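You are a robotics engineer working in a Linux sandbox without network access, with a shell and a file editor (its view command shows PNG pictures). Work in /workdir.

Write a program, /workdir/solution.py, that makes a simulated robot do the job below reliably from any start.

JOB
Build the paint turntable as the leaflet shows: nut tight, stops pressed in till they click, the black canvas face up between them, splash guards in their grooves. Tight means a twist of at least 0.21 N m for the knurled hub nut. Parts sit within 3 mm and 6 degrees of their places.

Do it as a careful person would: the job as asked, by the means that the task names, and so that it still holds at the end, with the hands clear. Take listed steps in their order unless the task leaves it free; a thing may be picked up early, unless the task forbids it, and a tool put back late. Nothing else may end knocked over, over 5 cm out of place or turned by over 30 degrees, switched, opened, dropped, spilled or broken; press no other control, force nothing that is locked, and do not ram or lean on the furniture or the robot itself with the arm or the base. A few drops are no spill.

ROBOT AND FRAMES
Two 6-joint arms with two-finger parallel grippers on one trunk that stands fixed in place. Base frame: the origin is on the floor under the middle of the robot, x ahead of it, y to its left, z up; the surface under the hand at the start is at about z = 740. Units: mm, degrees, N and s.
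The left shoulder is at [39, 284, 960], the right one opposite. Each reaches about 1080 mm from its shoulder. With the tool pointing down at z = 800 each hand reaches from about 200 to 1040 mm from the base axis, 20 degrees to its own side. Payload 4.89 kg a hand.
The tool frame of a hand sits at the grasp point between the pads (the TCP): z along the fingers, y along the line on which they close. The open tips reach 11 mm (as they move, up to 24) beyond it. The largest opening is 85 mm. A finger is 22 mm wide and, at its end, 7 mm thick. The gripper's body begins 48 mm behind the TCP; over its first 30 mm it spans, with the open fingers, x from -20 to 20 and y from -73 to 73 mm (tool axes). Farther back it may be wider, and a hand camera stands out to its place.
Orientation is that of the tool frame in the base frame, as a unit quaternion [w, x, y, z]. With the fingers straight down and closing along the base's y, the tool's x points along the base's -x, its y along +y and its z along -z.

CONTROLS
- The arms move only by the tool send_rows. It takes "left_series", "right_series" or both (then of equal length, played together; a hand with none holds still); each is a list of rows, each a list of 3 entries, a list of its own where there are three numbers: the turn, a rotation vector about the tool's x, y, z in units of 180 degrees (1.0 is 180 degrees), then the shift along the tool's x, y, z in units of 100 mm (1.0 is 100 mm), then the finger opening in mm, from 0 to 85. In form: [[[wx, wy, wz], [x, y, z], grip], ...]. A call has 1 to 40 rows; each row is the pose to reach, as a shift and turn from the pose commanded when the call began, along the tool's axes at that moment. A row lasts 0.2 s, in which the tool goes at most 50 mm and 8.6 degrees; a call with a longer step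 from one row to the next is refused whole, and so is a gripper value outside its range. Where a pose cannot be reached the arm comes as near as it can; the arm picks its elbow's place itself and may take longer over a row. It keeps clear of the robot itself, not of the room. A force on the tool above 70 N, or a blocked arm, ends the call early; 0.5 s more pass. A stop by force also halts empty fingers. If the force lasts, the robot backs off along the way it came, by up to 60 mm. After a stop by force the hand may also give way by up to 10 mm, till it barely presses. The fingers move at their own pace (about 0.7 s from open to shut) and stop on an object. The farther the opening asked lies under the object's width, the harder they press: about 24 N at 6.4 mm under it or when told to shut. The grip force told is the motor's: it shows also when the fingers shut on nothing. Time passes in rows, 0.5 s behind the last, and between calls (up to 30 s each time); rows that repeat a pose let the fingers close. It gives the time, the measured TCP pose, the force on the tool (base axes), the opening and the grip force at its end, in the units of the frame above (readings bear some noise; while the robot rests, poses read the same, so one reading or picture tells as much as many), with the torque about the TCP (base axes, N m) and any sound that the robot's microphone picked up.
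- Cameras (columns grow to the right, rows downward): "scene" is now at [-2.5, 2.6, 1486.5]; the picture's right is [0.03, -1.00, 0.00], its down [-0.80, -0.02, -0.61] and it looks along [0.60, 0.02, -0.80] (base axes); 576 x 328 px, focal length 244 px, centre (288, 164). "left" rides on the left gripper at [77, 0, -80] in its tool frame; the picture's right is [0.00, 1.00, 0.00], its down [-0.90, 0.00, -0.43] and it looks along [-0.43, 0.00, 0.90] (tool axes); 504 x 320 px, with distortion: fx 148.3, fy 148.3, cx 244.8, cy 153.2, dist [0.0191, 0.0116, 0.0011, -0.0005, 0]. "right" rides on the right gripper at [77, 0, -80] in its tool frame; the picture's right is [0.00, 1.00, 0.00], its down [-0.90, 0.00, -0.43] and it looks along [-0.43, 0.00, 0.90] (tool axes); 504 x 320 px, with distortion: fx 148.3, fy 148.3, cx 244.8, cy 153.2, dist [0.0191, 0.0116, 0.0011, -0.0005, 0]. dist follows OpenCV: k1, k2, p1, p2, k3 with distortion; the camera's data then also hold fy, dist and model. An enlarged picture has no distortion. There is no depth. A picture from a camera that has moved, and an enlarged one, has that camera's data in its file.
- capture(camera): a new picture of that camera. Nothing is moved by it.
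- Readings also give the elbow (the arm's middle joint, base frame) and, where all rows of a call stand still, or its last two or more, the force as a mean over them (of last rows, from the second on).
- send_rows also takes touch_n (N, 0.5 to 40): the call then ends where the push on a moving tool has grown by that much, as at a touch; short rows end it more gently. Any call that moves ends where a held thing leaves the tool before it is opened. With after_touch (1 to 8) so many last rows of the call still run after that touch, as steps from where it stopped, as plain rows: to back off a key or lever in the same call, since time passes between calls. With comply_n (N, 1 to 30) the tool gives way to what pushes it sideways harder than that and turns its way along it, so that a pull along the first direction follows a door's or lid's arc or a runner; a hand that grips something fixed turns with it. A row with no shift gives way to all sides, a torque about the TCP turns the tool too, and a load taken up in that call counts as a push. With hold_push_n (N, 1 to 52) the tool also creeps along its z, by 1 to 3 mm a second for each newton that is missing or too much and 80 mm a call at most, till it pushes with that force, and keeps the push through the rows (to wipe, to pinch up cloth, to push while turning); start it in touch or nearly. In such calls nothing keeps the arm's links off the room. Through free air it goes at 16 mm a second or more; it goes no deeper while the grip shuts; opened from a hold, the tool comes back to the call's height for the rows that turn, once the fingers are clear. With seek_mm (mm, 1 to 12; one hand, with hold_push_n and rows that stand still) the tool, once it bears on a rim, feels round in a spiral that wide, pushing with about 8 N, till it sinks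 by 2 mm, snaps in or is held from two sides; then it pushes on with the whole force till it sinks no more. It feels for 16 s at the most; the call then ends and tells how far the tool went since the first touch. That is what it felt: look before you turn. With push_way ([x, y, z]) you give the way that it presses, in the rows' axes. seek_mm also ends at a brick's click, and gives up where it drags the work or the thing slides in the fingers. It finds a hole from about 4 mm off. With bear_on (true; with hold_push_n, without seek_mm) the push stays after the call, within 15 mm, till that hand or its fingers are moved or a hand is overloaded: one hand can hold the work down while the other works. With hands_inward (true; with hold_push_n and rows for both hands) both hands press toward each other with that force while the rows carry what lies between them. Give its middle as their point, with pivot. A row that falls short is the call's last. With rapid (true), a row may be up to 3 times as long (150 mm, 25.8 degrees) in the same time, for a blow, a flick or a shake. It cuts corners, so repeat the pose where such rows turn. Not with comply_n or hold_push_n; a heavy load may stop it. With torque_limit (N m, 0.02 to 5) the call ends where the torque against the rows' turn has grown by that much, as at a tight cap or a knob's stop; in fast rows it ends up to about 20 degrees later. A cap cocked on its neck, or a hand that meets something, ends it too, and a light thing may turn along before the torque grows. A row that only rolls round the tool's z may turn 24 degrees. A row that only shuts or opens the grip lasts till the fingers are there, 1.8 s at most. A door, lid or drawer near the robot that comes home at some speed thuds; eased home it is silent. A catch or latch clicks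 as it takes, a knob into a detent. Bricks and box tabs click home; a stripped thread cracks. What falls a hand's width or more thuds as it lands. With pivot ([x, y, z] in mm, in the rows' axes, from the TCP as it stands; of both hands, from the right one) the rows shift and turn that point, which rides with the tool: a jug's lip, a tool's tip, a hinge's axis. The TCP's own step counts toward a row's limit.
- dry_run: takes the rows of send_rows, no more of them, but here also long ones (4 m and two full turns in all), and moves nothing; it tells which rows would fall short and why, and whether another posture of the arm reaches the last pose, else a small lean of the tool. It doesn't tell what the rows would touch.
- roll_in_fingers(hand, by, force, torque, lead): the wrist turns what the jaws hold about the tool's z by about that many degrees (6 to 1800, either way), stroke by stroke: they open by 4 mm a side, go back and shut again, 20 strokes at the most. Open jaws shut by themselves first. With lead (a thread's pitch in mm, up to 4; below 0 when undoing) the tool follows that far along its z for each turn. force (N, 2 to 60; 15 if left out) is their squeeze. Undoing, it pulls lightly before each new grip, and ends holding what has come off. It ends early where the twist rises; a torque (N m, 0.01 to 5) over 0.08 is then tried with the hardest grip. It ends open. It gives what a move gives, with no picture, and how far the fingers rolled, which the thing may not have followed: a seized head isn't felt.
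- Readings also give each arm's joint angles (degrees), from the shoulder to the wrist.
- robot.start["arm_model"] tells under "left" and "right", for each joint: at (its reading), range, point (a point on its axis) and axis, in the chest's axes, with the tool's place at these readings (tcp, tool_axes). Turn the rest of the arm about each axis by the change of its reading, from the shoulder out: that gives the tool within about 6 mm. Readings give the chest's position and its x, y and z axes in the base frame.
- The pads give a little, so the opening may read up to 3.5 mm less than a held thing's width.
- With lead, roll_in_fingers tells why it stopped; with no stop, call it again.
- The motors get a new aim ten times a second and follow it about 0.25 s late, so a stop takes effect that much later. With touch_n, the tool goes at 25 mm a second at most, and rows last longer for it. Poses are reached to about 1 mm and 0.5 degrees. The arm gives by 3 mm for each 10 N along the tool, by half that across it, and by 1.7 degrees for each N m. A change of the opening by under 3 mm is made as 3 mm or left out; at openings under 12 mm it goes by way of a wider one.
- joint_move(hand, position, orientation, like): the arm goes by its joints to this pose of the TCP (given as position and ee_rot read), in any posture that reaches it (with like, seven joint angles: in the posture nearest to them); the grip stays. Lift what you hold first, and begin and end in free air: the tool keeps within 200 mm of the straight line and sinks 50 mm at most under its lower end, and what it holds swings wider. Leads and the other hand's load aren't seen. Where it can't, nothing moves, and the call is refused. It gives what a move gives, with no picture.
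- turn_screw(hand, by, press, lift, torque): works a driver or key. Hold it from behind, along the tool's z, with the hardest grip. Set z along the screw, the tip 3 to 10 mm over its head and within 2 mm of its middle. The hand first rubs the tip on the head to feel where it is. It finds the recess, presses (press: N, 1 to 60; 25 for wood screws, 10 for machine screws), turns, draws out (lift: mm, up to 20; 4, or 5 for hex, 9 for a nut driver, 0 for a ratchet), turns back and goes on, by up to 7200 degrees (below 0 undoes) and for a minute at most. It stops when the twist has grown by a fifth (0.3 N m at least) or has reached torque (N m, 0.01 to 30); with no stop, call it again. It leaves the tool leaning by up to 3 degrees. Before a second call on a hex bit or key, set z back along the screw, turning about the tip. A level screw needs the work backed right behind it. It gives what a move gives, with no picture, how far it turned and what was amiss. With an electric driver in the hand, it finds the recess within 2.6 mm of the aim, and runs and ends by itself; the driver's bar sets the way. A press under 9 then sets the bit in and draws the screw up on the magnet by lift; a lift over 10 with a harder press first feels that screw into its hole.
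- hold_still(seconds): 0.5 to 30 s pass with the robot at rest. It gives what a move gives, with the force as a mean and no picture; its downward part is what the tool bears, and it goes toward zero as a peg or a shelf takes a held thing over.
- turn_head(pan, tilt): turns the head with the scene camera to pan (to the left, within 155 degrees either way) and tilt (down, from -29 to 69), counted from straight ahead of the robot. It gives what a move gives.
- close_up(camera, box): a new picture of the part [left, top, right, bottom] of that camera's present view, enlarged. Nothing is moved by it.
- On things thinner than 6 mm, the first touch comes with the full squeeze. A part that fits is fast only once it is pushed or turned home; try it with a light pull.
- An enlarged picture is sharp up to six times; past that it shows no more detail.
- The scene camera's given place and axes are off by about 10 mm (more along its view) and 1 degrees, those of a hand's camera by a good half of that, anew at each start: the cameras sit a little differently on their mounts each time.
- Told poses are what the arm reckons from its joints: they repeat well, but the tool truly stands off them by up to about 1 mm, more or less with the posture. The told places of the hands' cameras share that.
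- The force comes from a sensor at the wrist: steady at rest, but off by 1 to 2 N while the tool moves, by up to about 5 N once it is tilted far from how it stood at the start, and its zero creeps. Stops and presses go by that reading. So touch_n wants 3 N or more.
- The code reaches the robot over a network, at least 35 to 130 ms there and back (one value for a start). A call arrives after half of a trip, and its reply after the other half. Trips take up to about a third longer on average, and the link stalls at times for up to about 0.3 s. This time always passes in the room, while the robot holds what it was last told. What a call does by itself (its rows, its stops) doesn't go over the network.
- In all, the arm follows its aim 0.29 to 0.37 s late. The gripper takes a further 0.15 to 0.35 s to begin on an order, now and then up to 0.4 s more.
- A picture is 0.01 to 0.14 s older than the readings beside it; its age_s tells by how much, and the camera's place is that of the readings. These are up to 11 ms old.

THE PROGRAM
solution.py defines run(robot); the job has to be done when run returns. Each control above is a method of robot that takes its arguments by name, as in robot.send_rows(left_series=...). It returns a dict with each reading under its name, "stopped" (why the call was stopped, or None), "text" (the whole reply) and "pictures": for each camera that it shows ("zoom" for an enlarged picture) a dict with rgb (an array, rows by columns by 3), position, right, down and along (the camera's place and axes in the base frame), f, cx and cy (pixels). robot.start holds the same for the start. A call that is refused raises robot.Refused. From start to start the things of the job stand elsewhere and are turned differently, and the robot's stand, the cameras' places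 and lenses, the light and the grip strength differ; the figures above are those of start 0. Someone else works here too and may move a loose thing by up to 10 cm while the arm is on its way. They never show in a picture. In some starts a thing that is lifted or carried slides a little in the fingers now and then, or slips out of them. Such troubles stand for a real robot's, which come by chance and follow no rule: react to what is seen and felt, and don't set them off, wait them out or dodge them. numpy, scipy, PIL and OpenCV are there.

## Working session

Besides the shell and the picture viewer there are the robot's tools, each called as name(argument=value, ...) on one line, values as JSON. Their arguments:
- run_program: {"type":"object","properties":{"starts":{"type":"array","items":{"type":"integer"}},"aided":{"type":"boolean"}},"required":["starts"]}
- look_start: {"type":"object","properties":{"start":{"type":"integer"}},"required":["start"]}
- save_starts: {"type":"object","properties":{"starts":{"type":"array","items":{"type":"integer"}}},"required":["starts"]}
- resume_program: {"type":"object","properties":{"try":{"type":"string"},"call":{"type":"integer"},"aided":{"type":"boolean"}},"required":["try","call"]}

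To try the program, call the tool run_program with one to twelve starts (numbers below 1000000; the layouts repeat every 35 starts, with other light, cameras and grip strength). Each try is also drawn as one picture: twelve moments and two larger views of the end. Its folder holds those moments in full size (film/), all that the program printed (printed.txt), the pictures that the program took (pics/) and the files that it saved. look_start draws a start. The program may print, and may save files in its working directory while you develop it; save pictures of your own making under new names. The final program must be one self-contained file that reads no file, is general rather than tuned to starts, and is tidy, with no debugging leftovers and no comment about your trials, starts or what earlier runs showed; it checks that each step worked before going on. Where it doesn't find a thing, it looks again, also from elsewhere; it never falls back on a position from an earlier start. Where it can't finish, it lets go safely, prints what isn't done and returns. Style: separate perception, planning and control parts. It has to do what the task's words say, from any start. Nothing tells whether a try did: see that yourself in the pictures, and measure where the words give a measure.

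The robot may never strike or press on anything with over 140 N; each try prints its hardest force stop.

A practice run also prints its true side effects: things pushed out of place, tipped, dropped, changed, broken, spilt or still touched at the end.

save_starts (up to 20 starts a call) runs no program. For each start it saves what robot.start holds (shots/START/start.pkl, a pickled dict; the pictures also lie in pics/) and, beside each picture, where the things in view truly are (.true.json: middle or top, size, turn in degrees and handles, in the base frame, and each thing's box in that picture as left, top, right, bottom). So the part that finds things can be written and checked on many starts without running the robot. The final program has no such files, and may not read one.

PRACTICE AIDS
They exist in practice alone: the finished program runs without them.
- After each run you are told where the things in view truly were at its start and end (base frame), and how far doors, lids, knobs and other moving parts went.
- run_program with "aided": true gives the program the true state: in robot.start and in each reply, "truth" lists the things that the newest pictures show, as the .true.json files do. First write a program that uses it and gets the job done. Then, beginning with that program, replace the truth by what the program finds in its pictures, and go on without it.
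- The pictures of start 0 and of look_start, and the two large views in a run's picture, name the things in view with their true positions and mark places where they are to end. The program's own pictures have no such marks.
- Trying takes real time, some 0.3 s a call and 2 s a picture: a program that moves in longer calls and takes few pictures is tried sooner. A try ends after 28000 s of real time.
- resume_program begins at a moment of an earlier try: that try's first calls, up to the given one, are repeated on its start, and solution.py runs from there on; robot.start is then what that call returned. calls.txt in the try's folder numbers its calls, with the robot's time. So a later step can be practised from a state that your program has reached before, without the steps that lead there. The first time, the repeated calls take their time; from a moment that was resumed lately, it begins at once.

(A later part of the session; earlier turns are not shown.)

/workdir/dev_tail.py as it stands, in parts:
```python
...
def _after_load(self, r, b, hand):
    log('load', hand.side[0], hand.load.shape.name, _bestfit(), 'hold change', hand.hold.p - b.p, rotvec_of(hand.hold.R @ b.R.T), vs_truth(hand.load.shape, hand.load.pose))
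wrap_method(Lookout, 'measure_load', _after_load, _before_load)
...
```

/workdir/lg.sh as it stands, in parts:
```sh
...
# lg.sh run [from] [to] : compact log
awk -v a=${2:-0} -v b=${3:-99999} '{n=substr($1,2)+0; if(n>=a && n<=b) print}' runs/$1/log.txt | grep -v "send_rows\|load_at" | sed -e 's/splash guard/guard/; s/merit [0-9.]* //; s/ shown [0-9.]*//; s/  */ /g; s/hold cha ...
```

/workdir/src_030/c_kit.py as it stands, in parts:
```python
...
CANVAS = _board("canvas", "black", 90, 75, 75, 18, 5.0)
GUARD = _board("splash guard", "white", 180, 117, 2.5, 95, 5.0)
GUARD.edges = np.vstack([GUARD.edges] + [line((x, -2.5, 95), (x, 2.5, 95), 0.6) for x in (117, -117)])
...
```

```bash
cd /workdir; for s in 38 48; do echo == $s; awk '/TRY/{f=1} f' runs/031_start$s/log.txt | grep -v "send_rows.*\] *$" | sed -e 's/merit [0-9.]* //; s/ shown [0-9.]*//; s/  */ /g; s/splash guard/guard/; s/hold change/hc/; s/before.*tool/tool/; s/at rest//' | cut -c1-150 | head -75; done
```

```text
== 38
[85 216s] TRY (0, 0, 0, 0)
[89 220s]  [ 0.4 -0.3 -0.7] [0.06, 0.07, 0.0] tool [533.2 -94.1 926.8]
[91 223s]  [ 0.4 0.2 -0.6] [-0.01, 0.06, 0.02] tool [533.3 -94.2 919.8]
[91 223s] dip True
[93 226s]  [ 0.2 0.2 -0.9] [-0.01, 0.04, 0.0] tool [533.2 -94.4 912.1]
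[94 226s] RESULT (0, 0, 0, 0) True rubs 0 true tilt 0
[95 228s] TRY (0, 1.5, 0, 0)
[98 230s]  [ 0.1 0.1 -0.5] [0.0, 0.01, 0.01] tool [534.1 -93.6 926.1]
[100 233s]  [-0.1 -1. 3.7] [0.3, 0.08, -0.05] tool [533.9 -93.8 921.1]
[102 242s]  [-0.9 -0.3 -0.6] [0.09, 0.17, 0.04] tool [534.5 -93.3 919.7]
[102 242s] dip True
[104 244s]  [-0.7 -6. 6.1] [0.07, 0.16, 0.06] tool [533.9 -95.9 915.4]
[105 244s] RESULT (0, 1.5, 0, 0) True rubs 1 true tilt 4
[109 256s] load l guard sup 0.91 col 1.00 n 161 (2 fits) hc [ 5.64 -0.1 0.19] [-0.05 4.22 0. ] | err [0.1 0.1 0.9] yaw -0.3 truetilt 4
[109 256s] TRY (1.5, 0, 0, 0)
[112 259s]  [-0.2 -0.1 -0.9] [0.03, -0.04, 0.02] tool [533.4 -93.7 925.3]
[114 262s]  [-0.7 4.8 4. ] [-0.09, 0.11, 0.04] tool [533.8 -92.9 920. ]
[116 270s]  [-0.9 4.2 3.2] [0.01, 0.03, -0.01] tool [533.3 -92.7 919.3]
[118 279s]  [0. 4.5 2.6] [-0.01, 0.15, -0.02] tool [533. -93. 918.8]
[120 287s]  [-0.2 2.7 1. ] [0.01, 0.12, -0.02] tool [532.7 -93.7 918.7]
[120 287s] dip False
[121 287s] RESULT (1.5, 0, 0, 0) False rubs 3 true tilt 1
[125 298s] load l guard sup 0.91 col 1.00 n 164 (2 fits) hc [-1.66 -0.1 -0.46] [-0.05 -1.5 -0. ] | err [ 0. -0.2 1. ] yaw -0.2 truetilt 1
[125 298s] TRY (0, 0, 0, 0)
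[129 302s]  [ 0.3 0. -0.4] [0.02, 0.05, 0.02] tool [533. -93.2 925.2]
[131 305s]  [ 0.1 0.6 -0.1] [-0.06, 0.06, 0.03] tool [533.3 -93.1 917.4]
[131 305s] dip True
[133 307s]  [ 0. 0.2 -0.4] [-0.01, 0.04, 0.05] tool [533.1 -93. 909.9]
[134 307s] RESULT (0, 0, 0, 0) True rubs 0 true tilt 0
[135 309s] TRY (0, -1.5, 0, 0)
[139 313s]  [0.5 0.1 0.2] [0.01, 0.08, 0.01] tool [531.4 -93.2 924.8]
[141 316s]  [1.1 0. 0. ] [0.03, 0.11, 0.04] tool [532.1 -93.5 918. ]
[141 316s] dip True
[143 318s]  [ 0.6 0.5 -0.2] [-0.06, 0.05, 0.05] tool [532.2 -93.4 910.4]
[144 318s] RESULT (0, -1.5, 0, 0) True rubs 0 true tilt 0
[145 320s] TRY (-1.5, 0, 0, 0)
[149 324s]  [-0.1 0.3 -1.1] [-0.03, -0.01, 0.03] tool [533.5 -91.5 924.6]
[151 327s]  [ 0.1 -2.6 4. ] [0.18, 0.05, 0.01] tool [532.6 -92.4 920.5]
[153 335s]  [-0.3 -0.4 -0.7] [-0.15, -0.03, 0.02] tool [533. -91.6 917.9]
[153 335s] dip True
[155 338s]  [-0.2 0.2 -0.3] [-0.09, -0.02, 0.03] tool [533.1 -91.7 910.2]
[156 338s] RESULT (-1.5, 0, 0, 0) True rubs 1 true tilt 1
[160 349s] load l guard sup 0.94 col 1.00 n 163 (2 fits) hc [-0.29 0.02 -0.07] [-0.05 -0.26 -0.08] | err [-0.5 -0.3 1.2] yaw 0.2 truetilt 1
[160 349s] TRY (0, 0, 0, 0.6)
[162 351s]  [0. 0.4 0.1] [-0.04, 0.0, 0.02] tool [533.1 -92.9 925.5]
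[164 354s]  [-0.4 0. 0.1] [-0.02, 0.03, -0.04] tool [532.9 -93. 918.1]
[164 354s] dip True
[166 357s]  [ 0.4 0.3 -0.5] [-0.05, 0.08, -0.05] tool [533. -93. 910.4]
[167 357s] RESULT (0, 0, 0, 0.6) True rubs 0 true tilt 0
[168 358s] TRY (0, 0, 0, 0)
[170 360s]  [ 0.4 0.2 -0.5] [-0.01, 0.06, 0.01] tool [532.8 -93. 925.7]
[172 363s]  [-0.8 0.3 -0.4] [-0.04, 0.03, 0.08] tool [532.8 -93. 919. ]
[172 363s] dip True
[174 366s]  [-1.1 -0.1 -0.5] [0.06, 0.05, 0.11] tool [532.9 -92.9 910.9]
[175 366s] RESULT (0, 0, 0, 0) True rubs 0 true tilt 0
[176 368s] TRY (1.2, 2.2, 0, 0)
[180 372s]  [ 0.4 0.1 -0.5] [-0.01, 0.07, 0.02] tool [535.5 -95.3 925.5]
[182 374s]  [0.2 0.9 8.2] [0.0, 0.02, 0.01] tool [535.2 -95.6 923.4]
[184 383s]  [-0.6 0.6 8.1] [0.1, 0.05, 0.03] tool [535.3 -94.9 923.1]
[186 391s]  [-0.8 -5.1 6.9] [0.1, -0.04, 0.02] tool [535.2 -96.6 922.6]
[188 400s]  [-0.1 -0.1 -0.7] [0.02, -0.01, 0.02] tool [535.2 -95.5 918.3]
[188 400s] dip True
[190 403s]  [-0.1 1.1 2.9] [-0.34, 0.03, 0.0] tool [535.6 -94.6 912.4]
[191 403s] RESULT (1.2, 2.2, 0, 0) True rubs 3 true tilt 5
[195 414s] load l guard sup 0.89 col 0.88 n 170 (2 fits) hc [-6.87 -0.1 -1.53] [-0.05 -4.48 -0.01] | err [-0.3 -1.1 1.4] yaw -0.1 truetilt 4
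[195 414s] TRY (0, 0, 0, 0)
[197 416s]  [ 0.5 0.1 -0.4] [0.0, 0.08, 0.02] tool [533.7 -93.9 925.1]
[199 419s]  [-0.3 -0.4 -0.1] [0.08, 0.07, 0.02] tool [533.2 -93.7 918.2]
[199 419s] dip True
[201 422s]  [ 0.2 -0.4 0.2] [0.06, 0.04, 0.03] tool [533.2 -93.8 910.1]
[202 422s] RESULT (0, 0, 0, 0) True rubs 0 true tilt 0
[205 425s] sight l base sup 0.95 col 0.90 n 276 (1 fits) moved [-0.08 0.22] -0.1 | err [-0. 0. 0.5] yaw -0.1 truetilt 0
[209 437s] load l guard sup 0.96 col 0.83 n 171 (2 fits) hc [ 0.43 0.13 -0.49] [-0.13 0.09 -0.01] | err [-0.3 -0.4 1.3] yaw -0.1 truetilt 0
[213 441s]  [-0.1 0.4 -1. ] [-0.06, 0.0, 0.01] tool [532.9 -93.6 924.3]
[215 444s]  [ 0.4 -0.2 -0.9] [0.03, 0.06, 0.02] tool [532.7 -93.3 917.4]
== 48
[138 296s] TRY (0, 0, 0, 0)
[140 299s]  [-0.3 0.4 -0.6] [-0.04, -0.02, -0.01] tool [777.8 -93.3 929.5]
[142 302s]  [-0.5 0.2 -0.3] [-0.02, -0.07, 0.01] tool [777.6 -93.2 921.9]
[142 302s] dip True
[144 305s]  [-0.2 0.5 -0.2] [-0.06, -0.03, 0.01] tool [777.6 -92.8 913.8]
[145 305s] RESULT (0, 0, 0, 0) True rubs 0 true tilt 0
[146 307s] TRY (0, 1.5, 0, 0)
[148 309s]  [-0.5 0.5 -0.2] [-0.05, -0.05, 0.01] tool [779.9 -93.3 929.3]
[150 312s]  [-1.2 0.5 7. ] [0.04, -0.02, 0.01] tool [779.9 -93.5 926.8]
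[152 321s]  [-1. 0.9 6.7] [0.0, 0.05, -0.02] tool [780. -93.1 926.7]
[154 329s]  [-2.5 0.7 0.1] [-0.03, 0.11, 0.02] tool [778.9 -93.4 922.8]
[154 329s] dip True
[156 332s]  [-2.1 0.5 -0.3] [0.0, 0.05, 0.03] tool [778.8 -93.3 913.6]
[157 332s] RESULT (0, 1.5, 0, 0) True rubs 2 true tilt 1
[161 345s] load l guard sup 0.92 col 0.78 n 173 (2 fits) hc [-0.35 -0.1 -0.43] [-0.06 -0.12 0. ] | err [0. 1. 1.4] yaw 0.0 truetilt 0
[161 345s] TRY (1.5, 0, 0, 0)
[165 349s]  [-0.6 0.3 -0.3] [-0.03, -0.08, 0.01] tool [778.5 -94.3 928.5]
[167 352s]  [-0.9 2.8 3.2] [-0.25, 0.01, 0.03] tool [778.4 -93.4 923.1]
[169 361s]  [-0.8 1.5 -0.5] [0.05, 0.0, -0.02] tool [778.1 -93.7 921.6]
[169 361s] dip True
[171 364s]  [-1.5 3.1 0.6] [0.11, 0.0, 0.0] tool [778.1 -94.1 914.2]
[172 364s] RESULT (1.5, 0, 0, 0) True rubs 1 true tilt 0
[176 377s] load l guard sup 0.96 col 0.60 n 157 (2 fits) hc [-0.31 0. 0.15] [-0.04 -0.21 0. ] | err [0. 0.6 0.8] yaw -0.0 truetilt 0
[176 377s] TRY (0, 0, 0, 0)
[180 381s]  [-0.3 0.5 -0.4] [-0.05, -0.03, 0.0] tool [778.3 -92.8 928.6]
[182 384s]  [-0.8 0.5 0.1] [-0.04, 0.04, 0.02] tool [778.4 -92.7 922. ]
[182 384s] dip True
[184 387s]  [-0.9 0.4 0. ] [-0.05, 0.06, 0.02] tool [778.3 -92.9 914. ]
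[185 387s] RESULT (0, 0, 0, 0) True rubs 0 true tilt 0
[186 389s] TRY (0, -1.5, 0, 0)
[190 393s]  [-0.3 0.4 -0.1] [-0.03, -0.04, 0.0] tool [776.7 -92.9 928.4]
[192 396s]  [-0.5 0.2 -0.3] [-0.02, -0.06, 0.02] tool [777.3 -93.5 921.8]
[192 396s] dip True
[194 399s]  [-0.3 0.4 0. ] [-0.05, -0.03, 0.01] tool [777.5 -93.7 914. ]
[195 399s] RESULT (0, -1.5, 0, 0) True rubs 0 true tilt 0
[196 401s] TRY (-1.5, 0, 0, 0)
[198 403s]  [-0.3 0.5 0.2] [-0.05, -0.03, 0.01] tool [778.1 -91.8 929.2]
[200 406s]  [-0.4 -2.6 4.3] [0.13, -0.06, -0.01] tool [778. -91.8 924.6]
[201 409s] send_rows [('l', [777.4, -92.8, 922.5], [-0.7, 0.7, 0.5], 0.0)] stopped in row 9 (left hand): the held thing left the tool; the commanded p
[201 409s] PRINT guard: what the left hand held slipped out
[202 409s] sight l guard sup 0.80 col 1.00 n 98 (1 fits) moved [-0.15 -0.22] -0.0 | err [-0.1 0.3 0.5] yaw -0.0 truetilt 0
[204 418s] END cpu 39 pics 40
```

```bash
cd /workdir; for r in 023_start8 026_start12 028_start10 028_start12 030_start44; do echo == $r; grep -B7 -A3 "left the tool" runs/$r/log.txt | sed -e 's/merit [0-9.]* //; s/ shown [0-9.]*//; s/  */ /g; s/splash guard/guard/; s/hold change/hc/; s/the commanded.*//' | cut -c1-190 | tail -11; done; grep -l "left the tool" runs/*/printed.txt
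```

```text
== 023_start8
[108 216s] plan thrust bearing left cost 1.7 wide 53 drop 0.0
[109 216s] sight l thrust bearing sup 0.54 col 1.00 n 142 (2 fits) moved [-1.15 0.35] -0.0 | err [-0.1 -0.3 0.5] yaw 0.0 truetilt 0
[114 223s] send_rows [('l', [337.7, -231.5, 765.0], [-0.7, 0.9, 0.4], 52.9)] 
[115 225s] seize l thrust bearing True width 38.9 force 25.5 tool [ 337.8 -231.4 765.1] [-0. -0. -1.]
[118 233s] sight l base sup 0.99 col 1.00 n 33 (1 fits) moved [-0.06 -0.25] 0.0 | err [-0. -0.8 0.5] yaw -0.0 truetilt 0
[120 234s] load l thrust bearing sup 0.85 col 0.56 n 121 (1 fits) hc [-0.34 0.65 0.68] [-0.01 1.44 0. ] | err [ 0.4 -0.7 -0.8] yaw 0.0 truetilt 0
[125 240s] send_rows [('l', [653.9, -10.7, 806.3], [-0.3, 1.9, 0.9], 38.9)] 
[126 242s] send_rows [('l', [654.2, -10.9, 795.5], [-0.5, 0.9, 0.9], 32.5)] stopped in row 4 (left hand): the held thing left the tool; 
[126 242s] PRINT looking for the thrust bearing: what the left hand held slipped out
[156 323s] found again thrust bearing [655.4 -12.05 757. ] | err [ 0.4 -2. -1.5] yaw 0.0 truetilt 0
[157 330s] plan thrust bearing left cost 1.8 wide 53 drop 0.0
== 026_start12
[105 239s] lower True off [ 0.46 -0.04 -0.28]
[108 242s] sight l orange cross arm sup 0.86 col 0.97 n 186 (1 fits) moved [-0.25 0.36] 0.2 | err [ 1.8 -0.2 0. ] yaw 0.5 truetilt 0
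[108 242s] === STEP 5 lay the green arm across it cpu 47 pics 35
[109 247s] plan green cross arm left cost 1.4 wide 38 drop 0.0
[110 247s] sight l green cross arm sup 0.80 col 1.00 n 201 (1 fits) moved [-0.32 -0.08] 0.0 | err [ 0.2 -1.3 0. ] yaw 0.0 truetilt 0
[111 250s] send_rows [('l', [908.9, -26.4, 768.9], [-0.6, 0.4, 0.9], 38.5)] 
[112 251s] seize l green cross arm True width 24.0 force 20.4 tool [908.9 -26.5 769. ] [ 0.18 -0.28 -0.94]
[113 253s] send_rows [('l', [909.2, -25.4, 814.1], [-0.4, 0.2, 0.7], 15.5)] stopped in row 7 (left hand): the held thing left the tool; 
[113 253s] PRINT green cross arm: what the left hand held slipped out
[115 257s] found again green cross arm [954.78 -97.23 740. ] | err [ 0.8 -0.2 0. ] yaw 0.5 truetilt 0
[116 263s] plan green cross arm left cost 1.4 wide 38 drop 0.0
== 028_start10
[86 219s] lower True off [-0.04 0.55 0.1 ]
[89 223s] sight l hub sup 0.85 col 1.00 n 303 (1 fits) moved [0.32 0.31] -0.1 | err [1.4 0.2 0.5] yaw -0.2 truetilt 0
[89 223s] === STEP 4 lay in the orange arm cpu 39 pics 29
[90 228s] plan orange cross arm left cost 1.6 wide 38 drop 0.0
[91 228s] sight l orange cross arm sup 0.88 col 1.00 n 189 (1 fits) moved [0.86 0.27] -0.1 | err [2. 0.3 0. ] yaw -0.5 truetilt 0
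[92 231s] send_rows [('l', [898.7, -136.5, 768.4], [-1.2, -0.3, 0.4], 37.9)] 
[93 233s] seize l orange cross arm True width 23.9 force 38.2 tool [ 898.6 -136.5 768.5] [ 0.44 -0.23 -0.87]
[95 237s] send_rows [('l', [790.8, -124.6, 870.6], [-1.0, -0.1, 0.8], 16.0)] stopped in row 5 (left hand): the held thing left the tool; 
[95 237s] PRINT orange cross arm: what the left hand held slipped out
[99 244s] sight l orange cross arm sup 0.75 col 0.97 n 278 (1 fits) moved [0.88 0.56] -0.1 | err [1.8 0.4 0. ] yaw 0.2 truetilt 0
[99 244s] found again orange cross arm [ 948.83 -169.61 740. ] | err [1.8 0.4 0. ] yaw 0.2 truetilt 0
== 028_start12
[55 142s] lower True off [ 0.19 -0.07 5. ]
[58 145s] sight l washer sup 0.94 col 0.99 n 74 (1 fits) moved [0.14 0.23] 0.0 | err [ 1. -0.5 0. ] yaw 0.0 truetilt 0
[58 145s] === STEP 2 put on the thrust bearing cpu 33 pics 21
[59 151s] plan thrust bearing left cost 1.5 wide 53 drop 0.0
[60 151s] sight l thrust bearing sup 0.95 col 1.00 n 141 (1 fits) moved [0.73 0.09] 0.0 | err [ 1.4 -1.8 0.5] yaw 0.0 truetilt 0
[62 156s] send_rows [('l', [327.2, 136.3, 765.6], [0.5, 0.2, 0.9], 52.8)] 
[63 158s] seize l thrust bearing True width 40.0 force 25.7 tool [327.2 136.3 765.7] [ 0. 0. -1.]
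[64 159s] send_rows [('l', [326.9, 136.4, 810.0], [0.5, 0.3, 0.4], 29.2)] stopped in row 7 (left hand): the held thing left the tool; 
[64 159s] PRINT thrust bearing: what the left hand held slipped out
[68 167s] sight l thrust bearing sup 0.91 col 0.90 n 123 (1 fits) moved [0.26 0.62] 0.0 | err [ 1. -0.5 0.5] yaw 0.0 truetilt 0
[68 167s] found again thrust bearing [328.04 137.52 740. ] | err [ 1. -0.5 0.5] yaw 0.0 truetilt 0
== 030_start44
[1573 3152s] lower True off [-2.16 -0.97 2.36]
[1576 3155s] sight l guard sup 0.80 col 0.79 n 118 (1 fits) moved [ 0.11 -1.36] 0.2 | err [ 1.3 -0.7 0.5] yaw 0.2 truetilt 0
[1576 3155s] ERR (0, 0, 0, 0.5)
[1578 3167s] plan guard right cost 0.6 wide 22 
[1579 3167s] sight r guard sup 0.81 col 0.82 n 166 (1 fits) moved [1.06 1.36] 0.1 | err [1.8 1.5 0.5] yaw 0.0 truetilt 0
[1581 3172s] send_rows [('r', [395.2, -151.5, 841.8], [-0.5, -0.1, 0.9], 22.1)] 
[1582 3173s] seize r guard True width 4.8 force 38.0 tool [ 395.1 -151.5 841.8] [ 0.01 -0. -1. ]
[1583 3175s] send_rows [('r', [395.3, -151.7, 872.0], [-0.6, -0.1, -0.3], 0.0)] stopped in row 6 (right hand): the held thing left the tool; 
[1583 3175s] PRINT guard: what the right hand held slipped out
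[1585 3177s] resting guard reach 280 cpu 3 [([444.0, -149.0, 794.0], 0), ([432.0, -149.0, 788.0], 0), ([436.0, -149.0, 804.0], 0)] | truth [([407.0, -151.0, 794.0], 180.0, 2), ([582.0, -111.
[1589 3188s] resting guard reach 35 cpu 1 [([408.0, -149.0, 794.0], 0), ([413.0, -151.0, 788.0], 0), ([400.0, -147.0, 804.0], 0)] | truth [([407.0, -151.0, 794.0], 180.0, 2), ([582.0, -111.0
runs/011_start2/printed.txt
runs/012_start18/printed.txt
runs/030_start37/printed.txt
runs/031_start38/printed.txt
runs/031_start41/printed.txt
runs/031_start48/printed.txt
```

```bash
cd /workdir; for s in 41 46 48; do echo == $s; awk '/TRY/{f=1} f' runs/031_start$s/log.txt | grep "at rest\|RESULT" | sed -e 's/^\[[0-9]* [0-9]*s\]//; s/  */ /g; s/\] \[.*//; s/at rest \[//; s/RESULT\(.*\)true tilt\(.*\)/=>\1tt\2#/' | tr '\n' '|' | tr '#' '\n' | grep -v "rubs 0"; done
```

```text
== 41
|  0.1 0. -0.3| -3.7 0.1 3. | -2.9 0.1 0.2| -3.4 0.2 0.7| => (1.5, 0, 0, 0) True rubs 1 tt 0
|  0.2 0.3 -0.3| -0.1 -0.2 7. |  0.1 1.5 -0.2| 0.6 1.2 0.1| => (0, -1.5, 0, 0) True rubs 1 tt 1
| 0.2 0.2 0.1| 3.1 0.1 4.4|  2.2 -0.7 -0.1| 4.2 0. 1. | => (-1.5, 0, 0, 0) True rubs 1 tt 1
| -0.3 -0.1 -0.4| -0.3 -0.4 3.3| -3.2 -1.3 1.4| -2.9 -0.9 1.2| -1. -1.9 0.4| -9.6 -1. 7.5| => (1.2, 2.2, 0, 0) True rubs 3 tt 3
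| -0.2 0.2 -0.5|  0.2 0.1 -0.4|
== 46
|  0.2 -0.5 -0.5| -3.2 0. 13.8|  0.3 -2.2 -0.3|  1.1 -4.6 0.7| => (0, 1.5, 0, 0) True rubs 1 tt 1
|  0.4 -0.8 -1. | -2.5 -1. 2.3| -2.9 -1.5 -0.2| -0.2 -1.3 0.1| => (1.5, 0, 0, 0) True rubs 1 tt 1
|  0.3 -0.2 -0.2| -1.2 -0.2 3.8|  0.1 -1.3 -0.5| -7.3 -0.8 6.4| => (0, 0, 0, 0.6) True rubs 1 tt 4
|  0.2 -1. -0.6| -2.5 -0.7 12.9| -1.5 0.2 11.9| -2.3 -2.8 2.2| -2. -2.5 -1.2| -3.1 -1.8 1.2| => (1.2, 2.2, 0, 0) True rubs 3 tt 1
|  0.4 -1.4 -0.2|  0.8 -1.3 -0.3|
== 48
| -0.5 0.5 -0.2| -1.2 0.5 7. | -1. 0.9 6.7| -2.5 0.7 0.1| -2.1 0.5 -0.3| => (0, 1.5, 0, 0) True rubs 2 tt 1
| -0.6 0.3 -0.3| -0.9 2.8 3.2| -0.8 1.5 -0.5| -1.5 3.1 0.6| => (1.5, 0, 0, 0) True rubs 1 tt 0
| -0.3 0.5 0.2| -0.4 -2.6 4.3|
```

```bash
cd /workdir; cat t31.py | head -40; echo ------; cat t32.py; echo -----; cat t20.py | head -30; echo ----; sed -n 1,30p t7.py; cat dev.py
```

```text
src=open('t20.py').read().rsplit('\nif __name__',1)[0]; exec(src)
import pickle
def un(o):
    if isinstance(o,tuple) and o and isinstance(o[0],str):
        if o[0]=='Pose': return Pose(o[1],o[2])
        if o[0]=='Solid': return Solid(Pose(o[1],o[2]),o[3],o[4])
        if o[0]=='Shape': return SHAPES[o[1]]
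    if isinstance(o,(list,tuple)): return [un(x) for x in o]
    return o
def cases(run):
    f=open(f'runs/{run}/cases.pkl','rb'); out=[]
    while True:
        try: out.append(pickle.load(f))
        except EOFError: return out
def rest_case(run,n):
    c=[c for c in cases(run) if c['kind']=='rest' and c['n']==n][0]
    R=Fake(); j=Job(R); R.job=j; b=j.bench
    th=[Thing(SHAPES[a],un(p)) for a,p,_ in c['things']]; thing=[t for t,x in zip(th,c['things']) if x[2]][0]
    b.base,b.leaflet,b.things=th[0],th[1],th[2:]; b.holders=un(c['holders']); b.spots=c['spots']
    v=View(pic(log_pics(run)[n]),brightness=c['brightness']); v.camera=un(c['camera']); v.blockers=un(c['blockers'])
    return j,thing,v,c
if __name__=='__main__':
    j,thing,v,c=rest_case('029_start40',259); thing.pose=un(c['result'])[0]
    print(thing.pose.p,thing.pose.R[:,2],j.bench.spots)
    seat=righting_seat(j.bench,thing); print(len(seat.poses))
    for sp in j.carrier.spaces(thing):
        G=GRASPS[STOP]+AWKWARD_GRASPS[STOP]
        ok=[g for g in G if sp.cost(thing.pose@g.tool,gripper_balls(g.wide))<math.inf]
        ok2=[g for g in ok if sp.line_cost([thing.pose@g.tool,(thing.pose@g.tool).shifted(thing.pose.R@g.back)],gripper_balls(g.wide))<math.inf]
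        ok3=[g for g in ok2 if best_place(sp,g,seat.places(),6)[0]<math.inf]
        print(sp.side,len(ok),len(ok2),len(ok3),[(thing.pose@g.tool).R[:,2] for g in ok2][:6])
    ims=[draw(v,[(STOP,thing.pose)],1)]
    for run,n in (('029_start37',51),('029_start44',63),('029_start44',61)):
        j,thing,v,c=rest_case(run,n); ims.append(draw(v,[(WASHER,un(c['result'])[0])],1))
    sheet(ims,2)
------
src=open('t31.py').read().rsplit('\nif __name__',1)[0]; exec(src)
# two-view fit on the leaning washers, far + near view
for run,n1,n2 in (('029_start37',51,49),('029_start44',63,61),('029_start40',259,257),('029_start40',60,58),('029_start40',89,87),('029_start40',139,137),('029_start40',116,114),('029_start40',209,207),('029_start40',235,233)):
    j,thing,v,c=rest_case(run,n1); v2=rest_case(run,n2)[2]; sh=thing.shape; t0=time.time()
    fit=best(refine(v,sh,p,FALLEN,j.bench.solids([thing]),5.0,p.R,v2) for p in un(c['result'])[:8])
    p=j.bench.settled(thing,fit.pose); T_=[t for t in c['truth'] if sh.name.split()[-1] in t['name'] and 'centre' in t]; t=min(T_,key=lambda t:np.linalg.norm(p.p-t['centre']))
    print(sh.name,'merit %.2f'%fit.merit,fit.pose(sh.middle),'tilt %.1f'%fit.pose.tilt,'->',p(sh.middle),round(p.tilt),t['centre'],t['tilt'],'base %.0f'%np.degrees(np.arccos(unit(p.p-v.camera.p)@unit(p.p-v2.camera.p))))
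    thing.pose=p
    if p.tilt>3:
        seat=Seat(j.bench.base,turns_at(0,PLATE_TOP),30); t0=time.time()
        goal,plans=j.carrier.plans(thing,seat); print('   ',goal is seat,len(plans),'%.0fs'%(time.time()-t0))
        for q in plans[:3]: print('    ',q.side,'%.1f'%q.cost,q.grasp.wide,(p@q.grasp.tool).R[:,2],(p@q.grasp.tool)((0,0,tip_reach(q.grasp.width))),q.place.p,round(q.place.tilt))
-----
import sys
src=open('fake.py').read().rsplit('\nif __name__',1)[0]; exec(src)
SHAPES = {s.name: s for s in (BASE, HUB, LEAFLET, ORANGE_BAR, GREEN_BAR, WASHER, BEARING, NUT, STOP, CANVAS, GUARD)}
def from_state(path):
    S=json.load(open(path)); R=Fake(); 
    for k in OTHER: R.q[k]=np.delete(S['readings'][k+'_joint angles'],2); R.w[k]=S['readings'][k+'_gripper_width']
    R.start.update(R.read()); j=Job(R); R.job=j; b=j.bench
    things=[Thing(SHAPES[n],Pose(*p)) for n,p,_ in S['things']]
    for t,(_,_,k) in zip(things,S['things']): t.parent=None if k is None else things[k]
    b.base,b.leaflet,b.things=things[0],things[1],things[2:]
    b.holders=[Solid(Pose(*p),h,r) for p,h,r in S['holders']]
    b.spots=[np.array(p) for p in S.get('spots',[])]
    for k in OTHER: j.rig.hands[k].grip=S['hands'][k]['grip']
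    return R,j
if __name__=='__main__':
    R,j=from_state('runs/023_start8/state_11.json')
    for t in j.bench.things: print(t.shape.name,t.pose.p,round(t.pose.yaw,1),t.parent and t.parent.shape.name)
    print(j.bench.base.pose.p,j.bench.base.pose.yaw,j.bench.leaflet.pose.p)
    hub=j.the(HUB); rotor=[t for t in j.bench.things if t.rides_on(hub)]
    sp=j.rig.space_alone(j.left,rotor); sp2=j.rig.space(j.left)
    for end in bar_ends(j.bars()):
        tool=straddle(end,94,0,36)
        print(round(end.yaw),[round(sp.cost(tool.turned(a*EZ,hub.pose.p),gripper_balls(36)),1) for a in range(-45,46,15)], sp.joints(tool), sp2.gaps(solve_joints('left',tool.raised(40)),gripper_balls(36)).min())
    for name,f in j.steps()[11:]:
        try: j.perform(name,f); print(name,'ok')
        except Exception as e: print(traceback.format_exc()[-800:]); break
----
exec(open('dev.py').read()); exec(''.join(open('src/'+f).read() for f in sorted(os.listdir('src')) if f[0] in 'ghij'))
LEAF={0:(707,-256,0),1:(710,-256,0),5:(655,-250,1.8),8:(754,-245,-4),9:(702,-250,-1.5),12:(698,-250,.4),15:(735,-250,-2.7),17:(748,-248,0),10:(707,-250,0),3:(676,-247,.8)}
def bench_of(s):
    b=Bench(); t=T(s,'primed')[0]['centre']; ox,oy=t[0]-1025,t[1]-20
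    def th(shape,x,y,z,yaw=0): b.things.append(Thing(shape,upright(x,y,z,yaw))); return b.things[-1]
    t=T(s,'turntable base')[0]; b.base=Thing(BASE,upright(*t['centre'][:2],740,wrap(t['yaw'],90)))
    x,y,a=LEAF.get(s,(707,-252,0)); b.leaflet=Thing(LEAFLET,upright(x+ox,y+oy,740,a))
    for y in (71,-1): th(WASHER,891+ox,y+oy,758)
    for x in (496,442,388,334): th(STOP,x+ox,85+oy,754)
    for y in (-103,-138,-173,-208): th(GUARD,410+ox,y+oy,746)
    th(CANVAS,1025+ox,20+oy,780)
    for sh,n in ((BEARING,'bearing'),(HUB,'turntable hub'),(NUT,'nut'),(ORANGE_BAR,'orange'),(GREEN_BAR,'green')):
        t=T(s,n)[0]; th(sh,*t['centre'][:2],740,t['yaw'])
    b.add_holders(); return b
def space(b,side,without=()):
    o='left' if side=='right' else 'right'
    return Space(side,b.obstacles(without),arm_balls(o,solve_joints(o,PARKED[o]),85))
class Car:
  def __init__(s,b): s.b=b
  def plans(s,thing,seat): return grasp_plans([space(s.b,x,[thing]) for x in ('left','right')],thing,seat)
  def mount(s,thing,seat):
    b=s.b; P=s.plans(thing,seat)
    if not P: print('  !!',thing.shape.name,'NO PLAN',end=''); thing.pose=seat.places()[0]; thing.parent=seat.parent; return
    c,side,g,place=P[0]; sp=space(b,side,[thing]); tool=thing.pose@g.tool; out=way_out(sp,thing,g); body=hand_balls(g.width,thing.shape,g.lifted.inv())
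    above=place.raised(seat.entry+12)@g.lifted
    try:
        r0=space(b,sp.side).route(solve_joints(sp.side,PARKED[sp.side]),tool.shifted(thing.pose.R@g.back),hand_balls(g.wide))
        r1=sp.route(sp.joints(out[-1]),above,body,g.lifted.R[2]); n='%d/%d'%(len(r0),len(r1))
    except Setback as e: n='!!'+str(e)
    lean=math.degrees(math.acos(min(1,-tool.R[2,2])))
import glob,json,os,sys,time
exec(''.join(open('src/'+f).read() for f in sorted(os.listdir('src')) if f[0] in 'abcdef'))
np.set_printoptions(precision=2,suppress=True,linewidth=160)
def pic(p):
    d=json.load(open(p[:-4]+'.json')); d['rgb']=cv2.imread(p)[:,:,::-1].copy(); return d
CAM=Pose((77,0,-80),np.c_[[0,1,0],[-.9037,0,-.4282],[-.4282,0,.9037]])
def hand_view(p,w=85,corr=Pose()):
    v=View(pic(p),corr); tool=v.told@CAM.inv(); v.tool=tool; v.blockers=[s.placed(tool) for s in gripper_blockers(w)]; return v
def draw(view,items,scale=2):
    im=cv2.resize((view.rgb[:,:,::-1]*255).astype('u1'),None,fx=scale,fy=scale,interpolation=cv2.INTER_CUBIC)
    for shape,pose,*o in items:
        m=Match(view,shape,pose,o[0] if o else [],1.5)
        for p,off,w in zip(view.project(pose(m.points)),m.offsets,m.weights):
            good=w>.5 and abs(off)<1.2
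            cv2.circle(im,tuple(int(round((c+.5)*scale*4-2)) for c in p),4,(0,255,255) if good else (255,0,255),-1,cv2.LINE_AA,2)
    return im
def sheet(ims,cols,out='v/a.png',scale=1):
    h=max(i.shape[0] for i in ims); w=max(i.shape[1] for i in ims); M=np.zeros((-(-len(ims)//cols)*h,cols*w,3),'u1')
    for k,i in enumerate(ims): M[k//cols*h:k//cols*h+i.shape[0],k%cols*w:k%cols*w+i.shape[1]]=i
    cv2.imwrite(out,cv2.resize(M,None,fx=scale,fy=scale,interpolation=cv2.INTER_AREA))
from truth_list import truth
def T(s,name): return [t for t in truth(s%35) if name in t['name']]
def survey_pics(s): return sorted(glob.glob(f'runs/021_start{s}/pics/*.png'))[-17:]
STARTS=[0,1,5,8,9,12,15,17,45]
def run_state(run,k=1):
    d=json.load(open(f'runs/{run}/state_{k:02d}.json')); return d
def mount_of(run,side,k=1): return Pose(*run_state(run,k)['hands'][side]['mount'])
def log_pics(run):
    """call number -> picture path"""
    calls=[int(l.split()[0]) for l in open(f'runs/{run}/calls.txt') if 'close_up' in l]
    return dict(zip(calls,sorted(glob.glob(f'runs/{run}/pics/*zoom.png'))))
```

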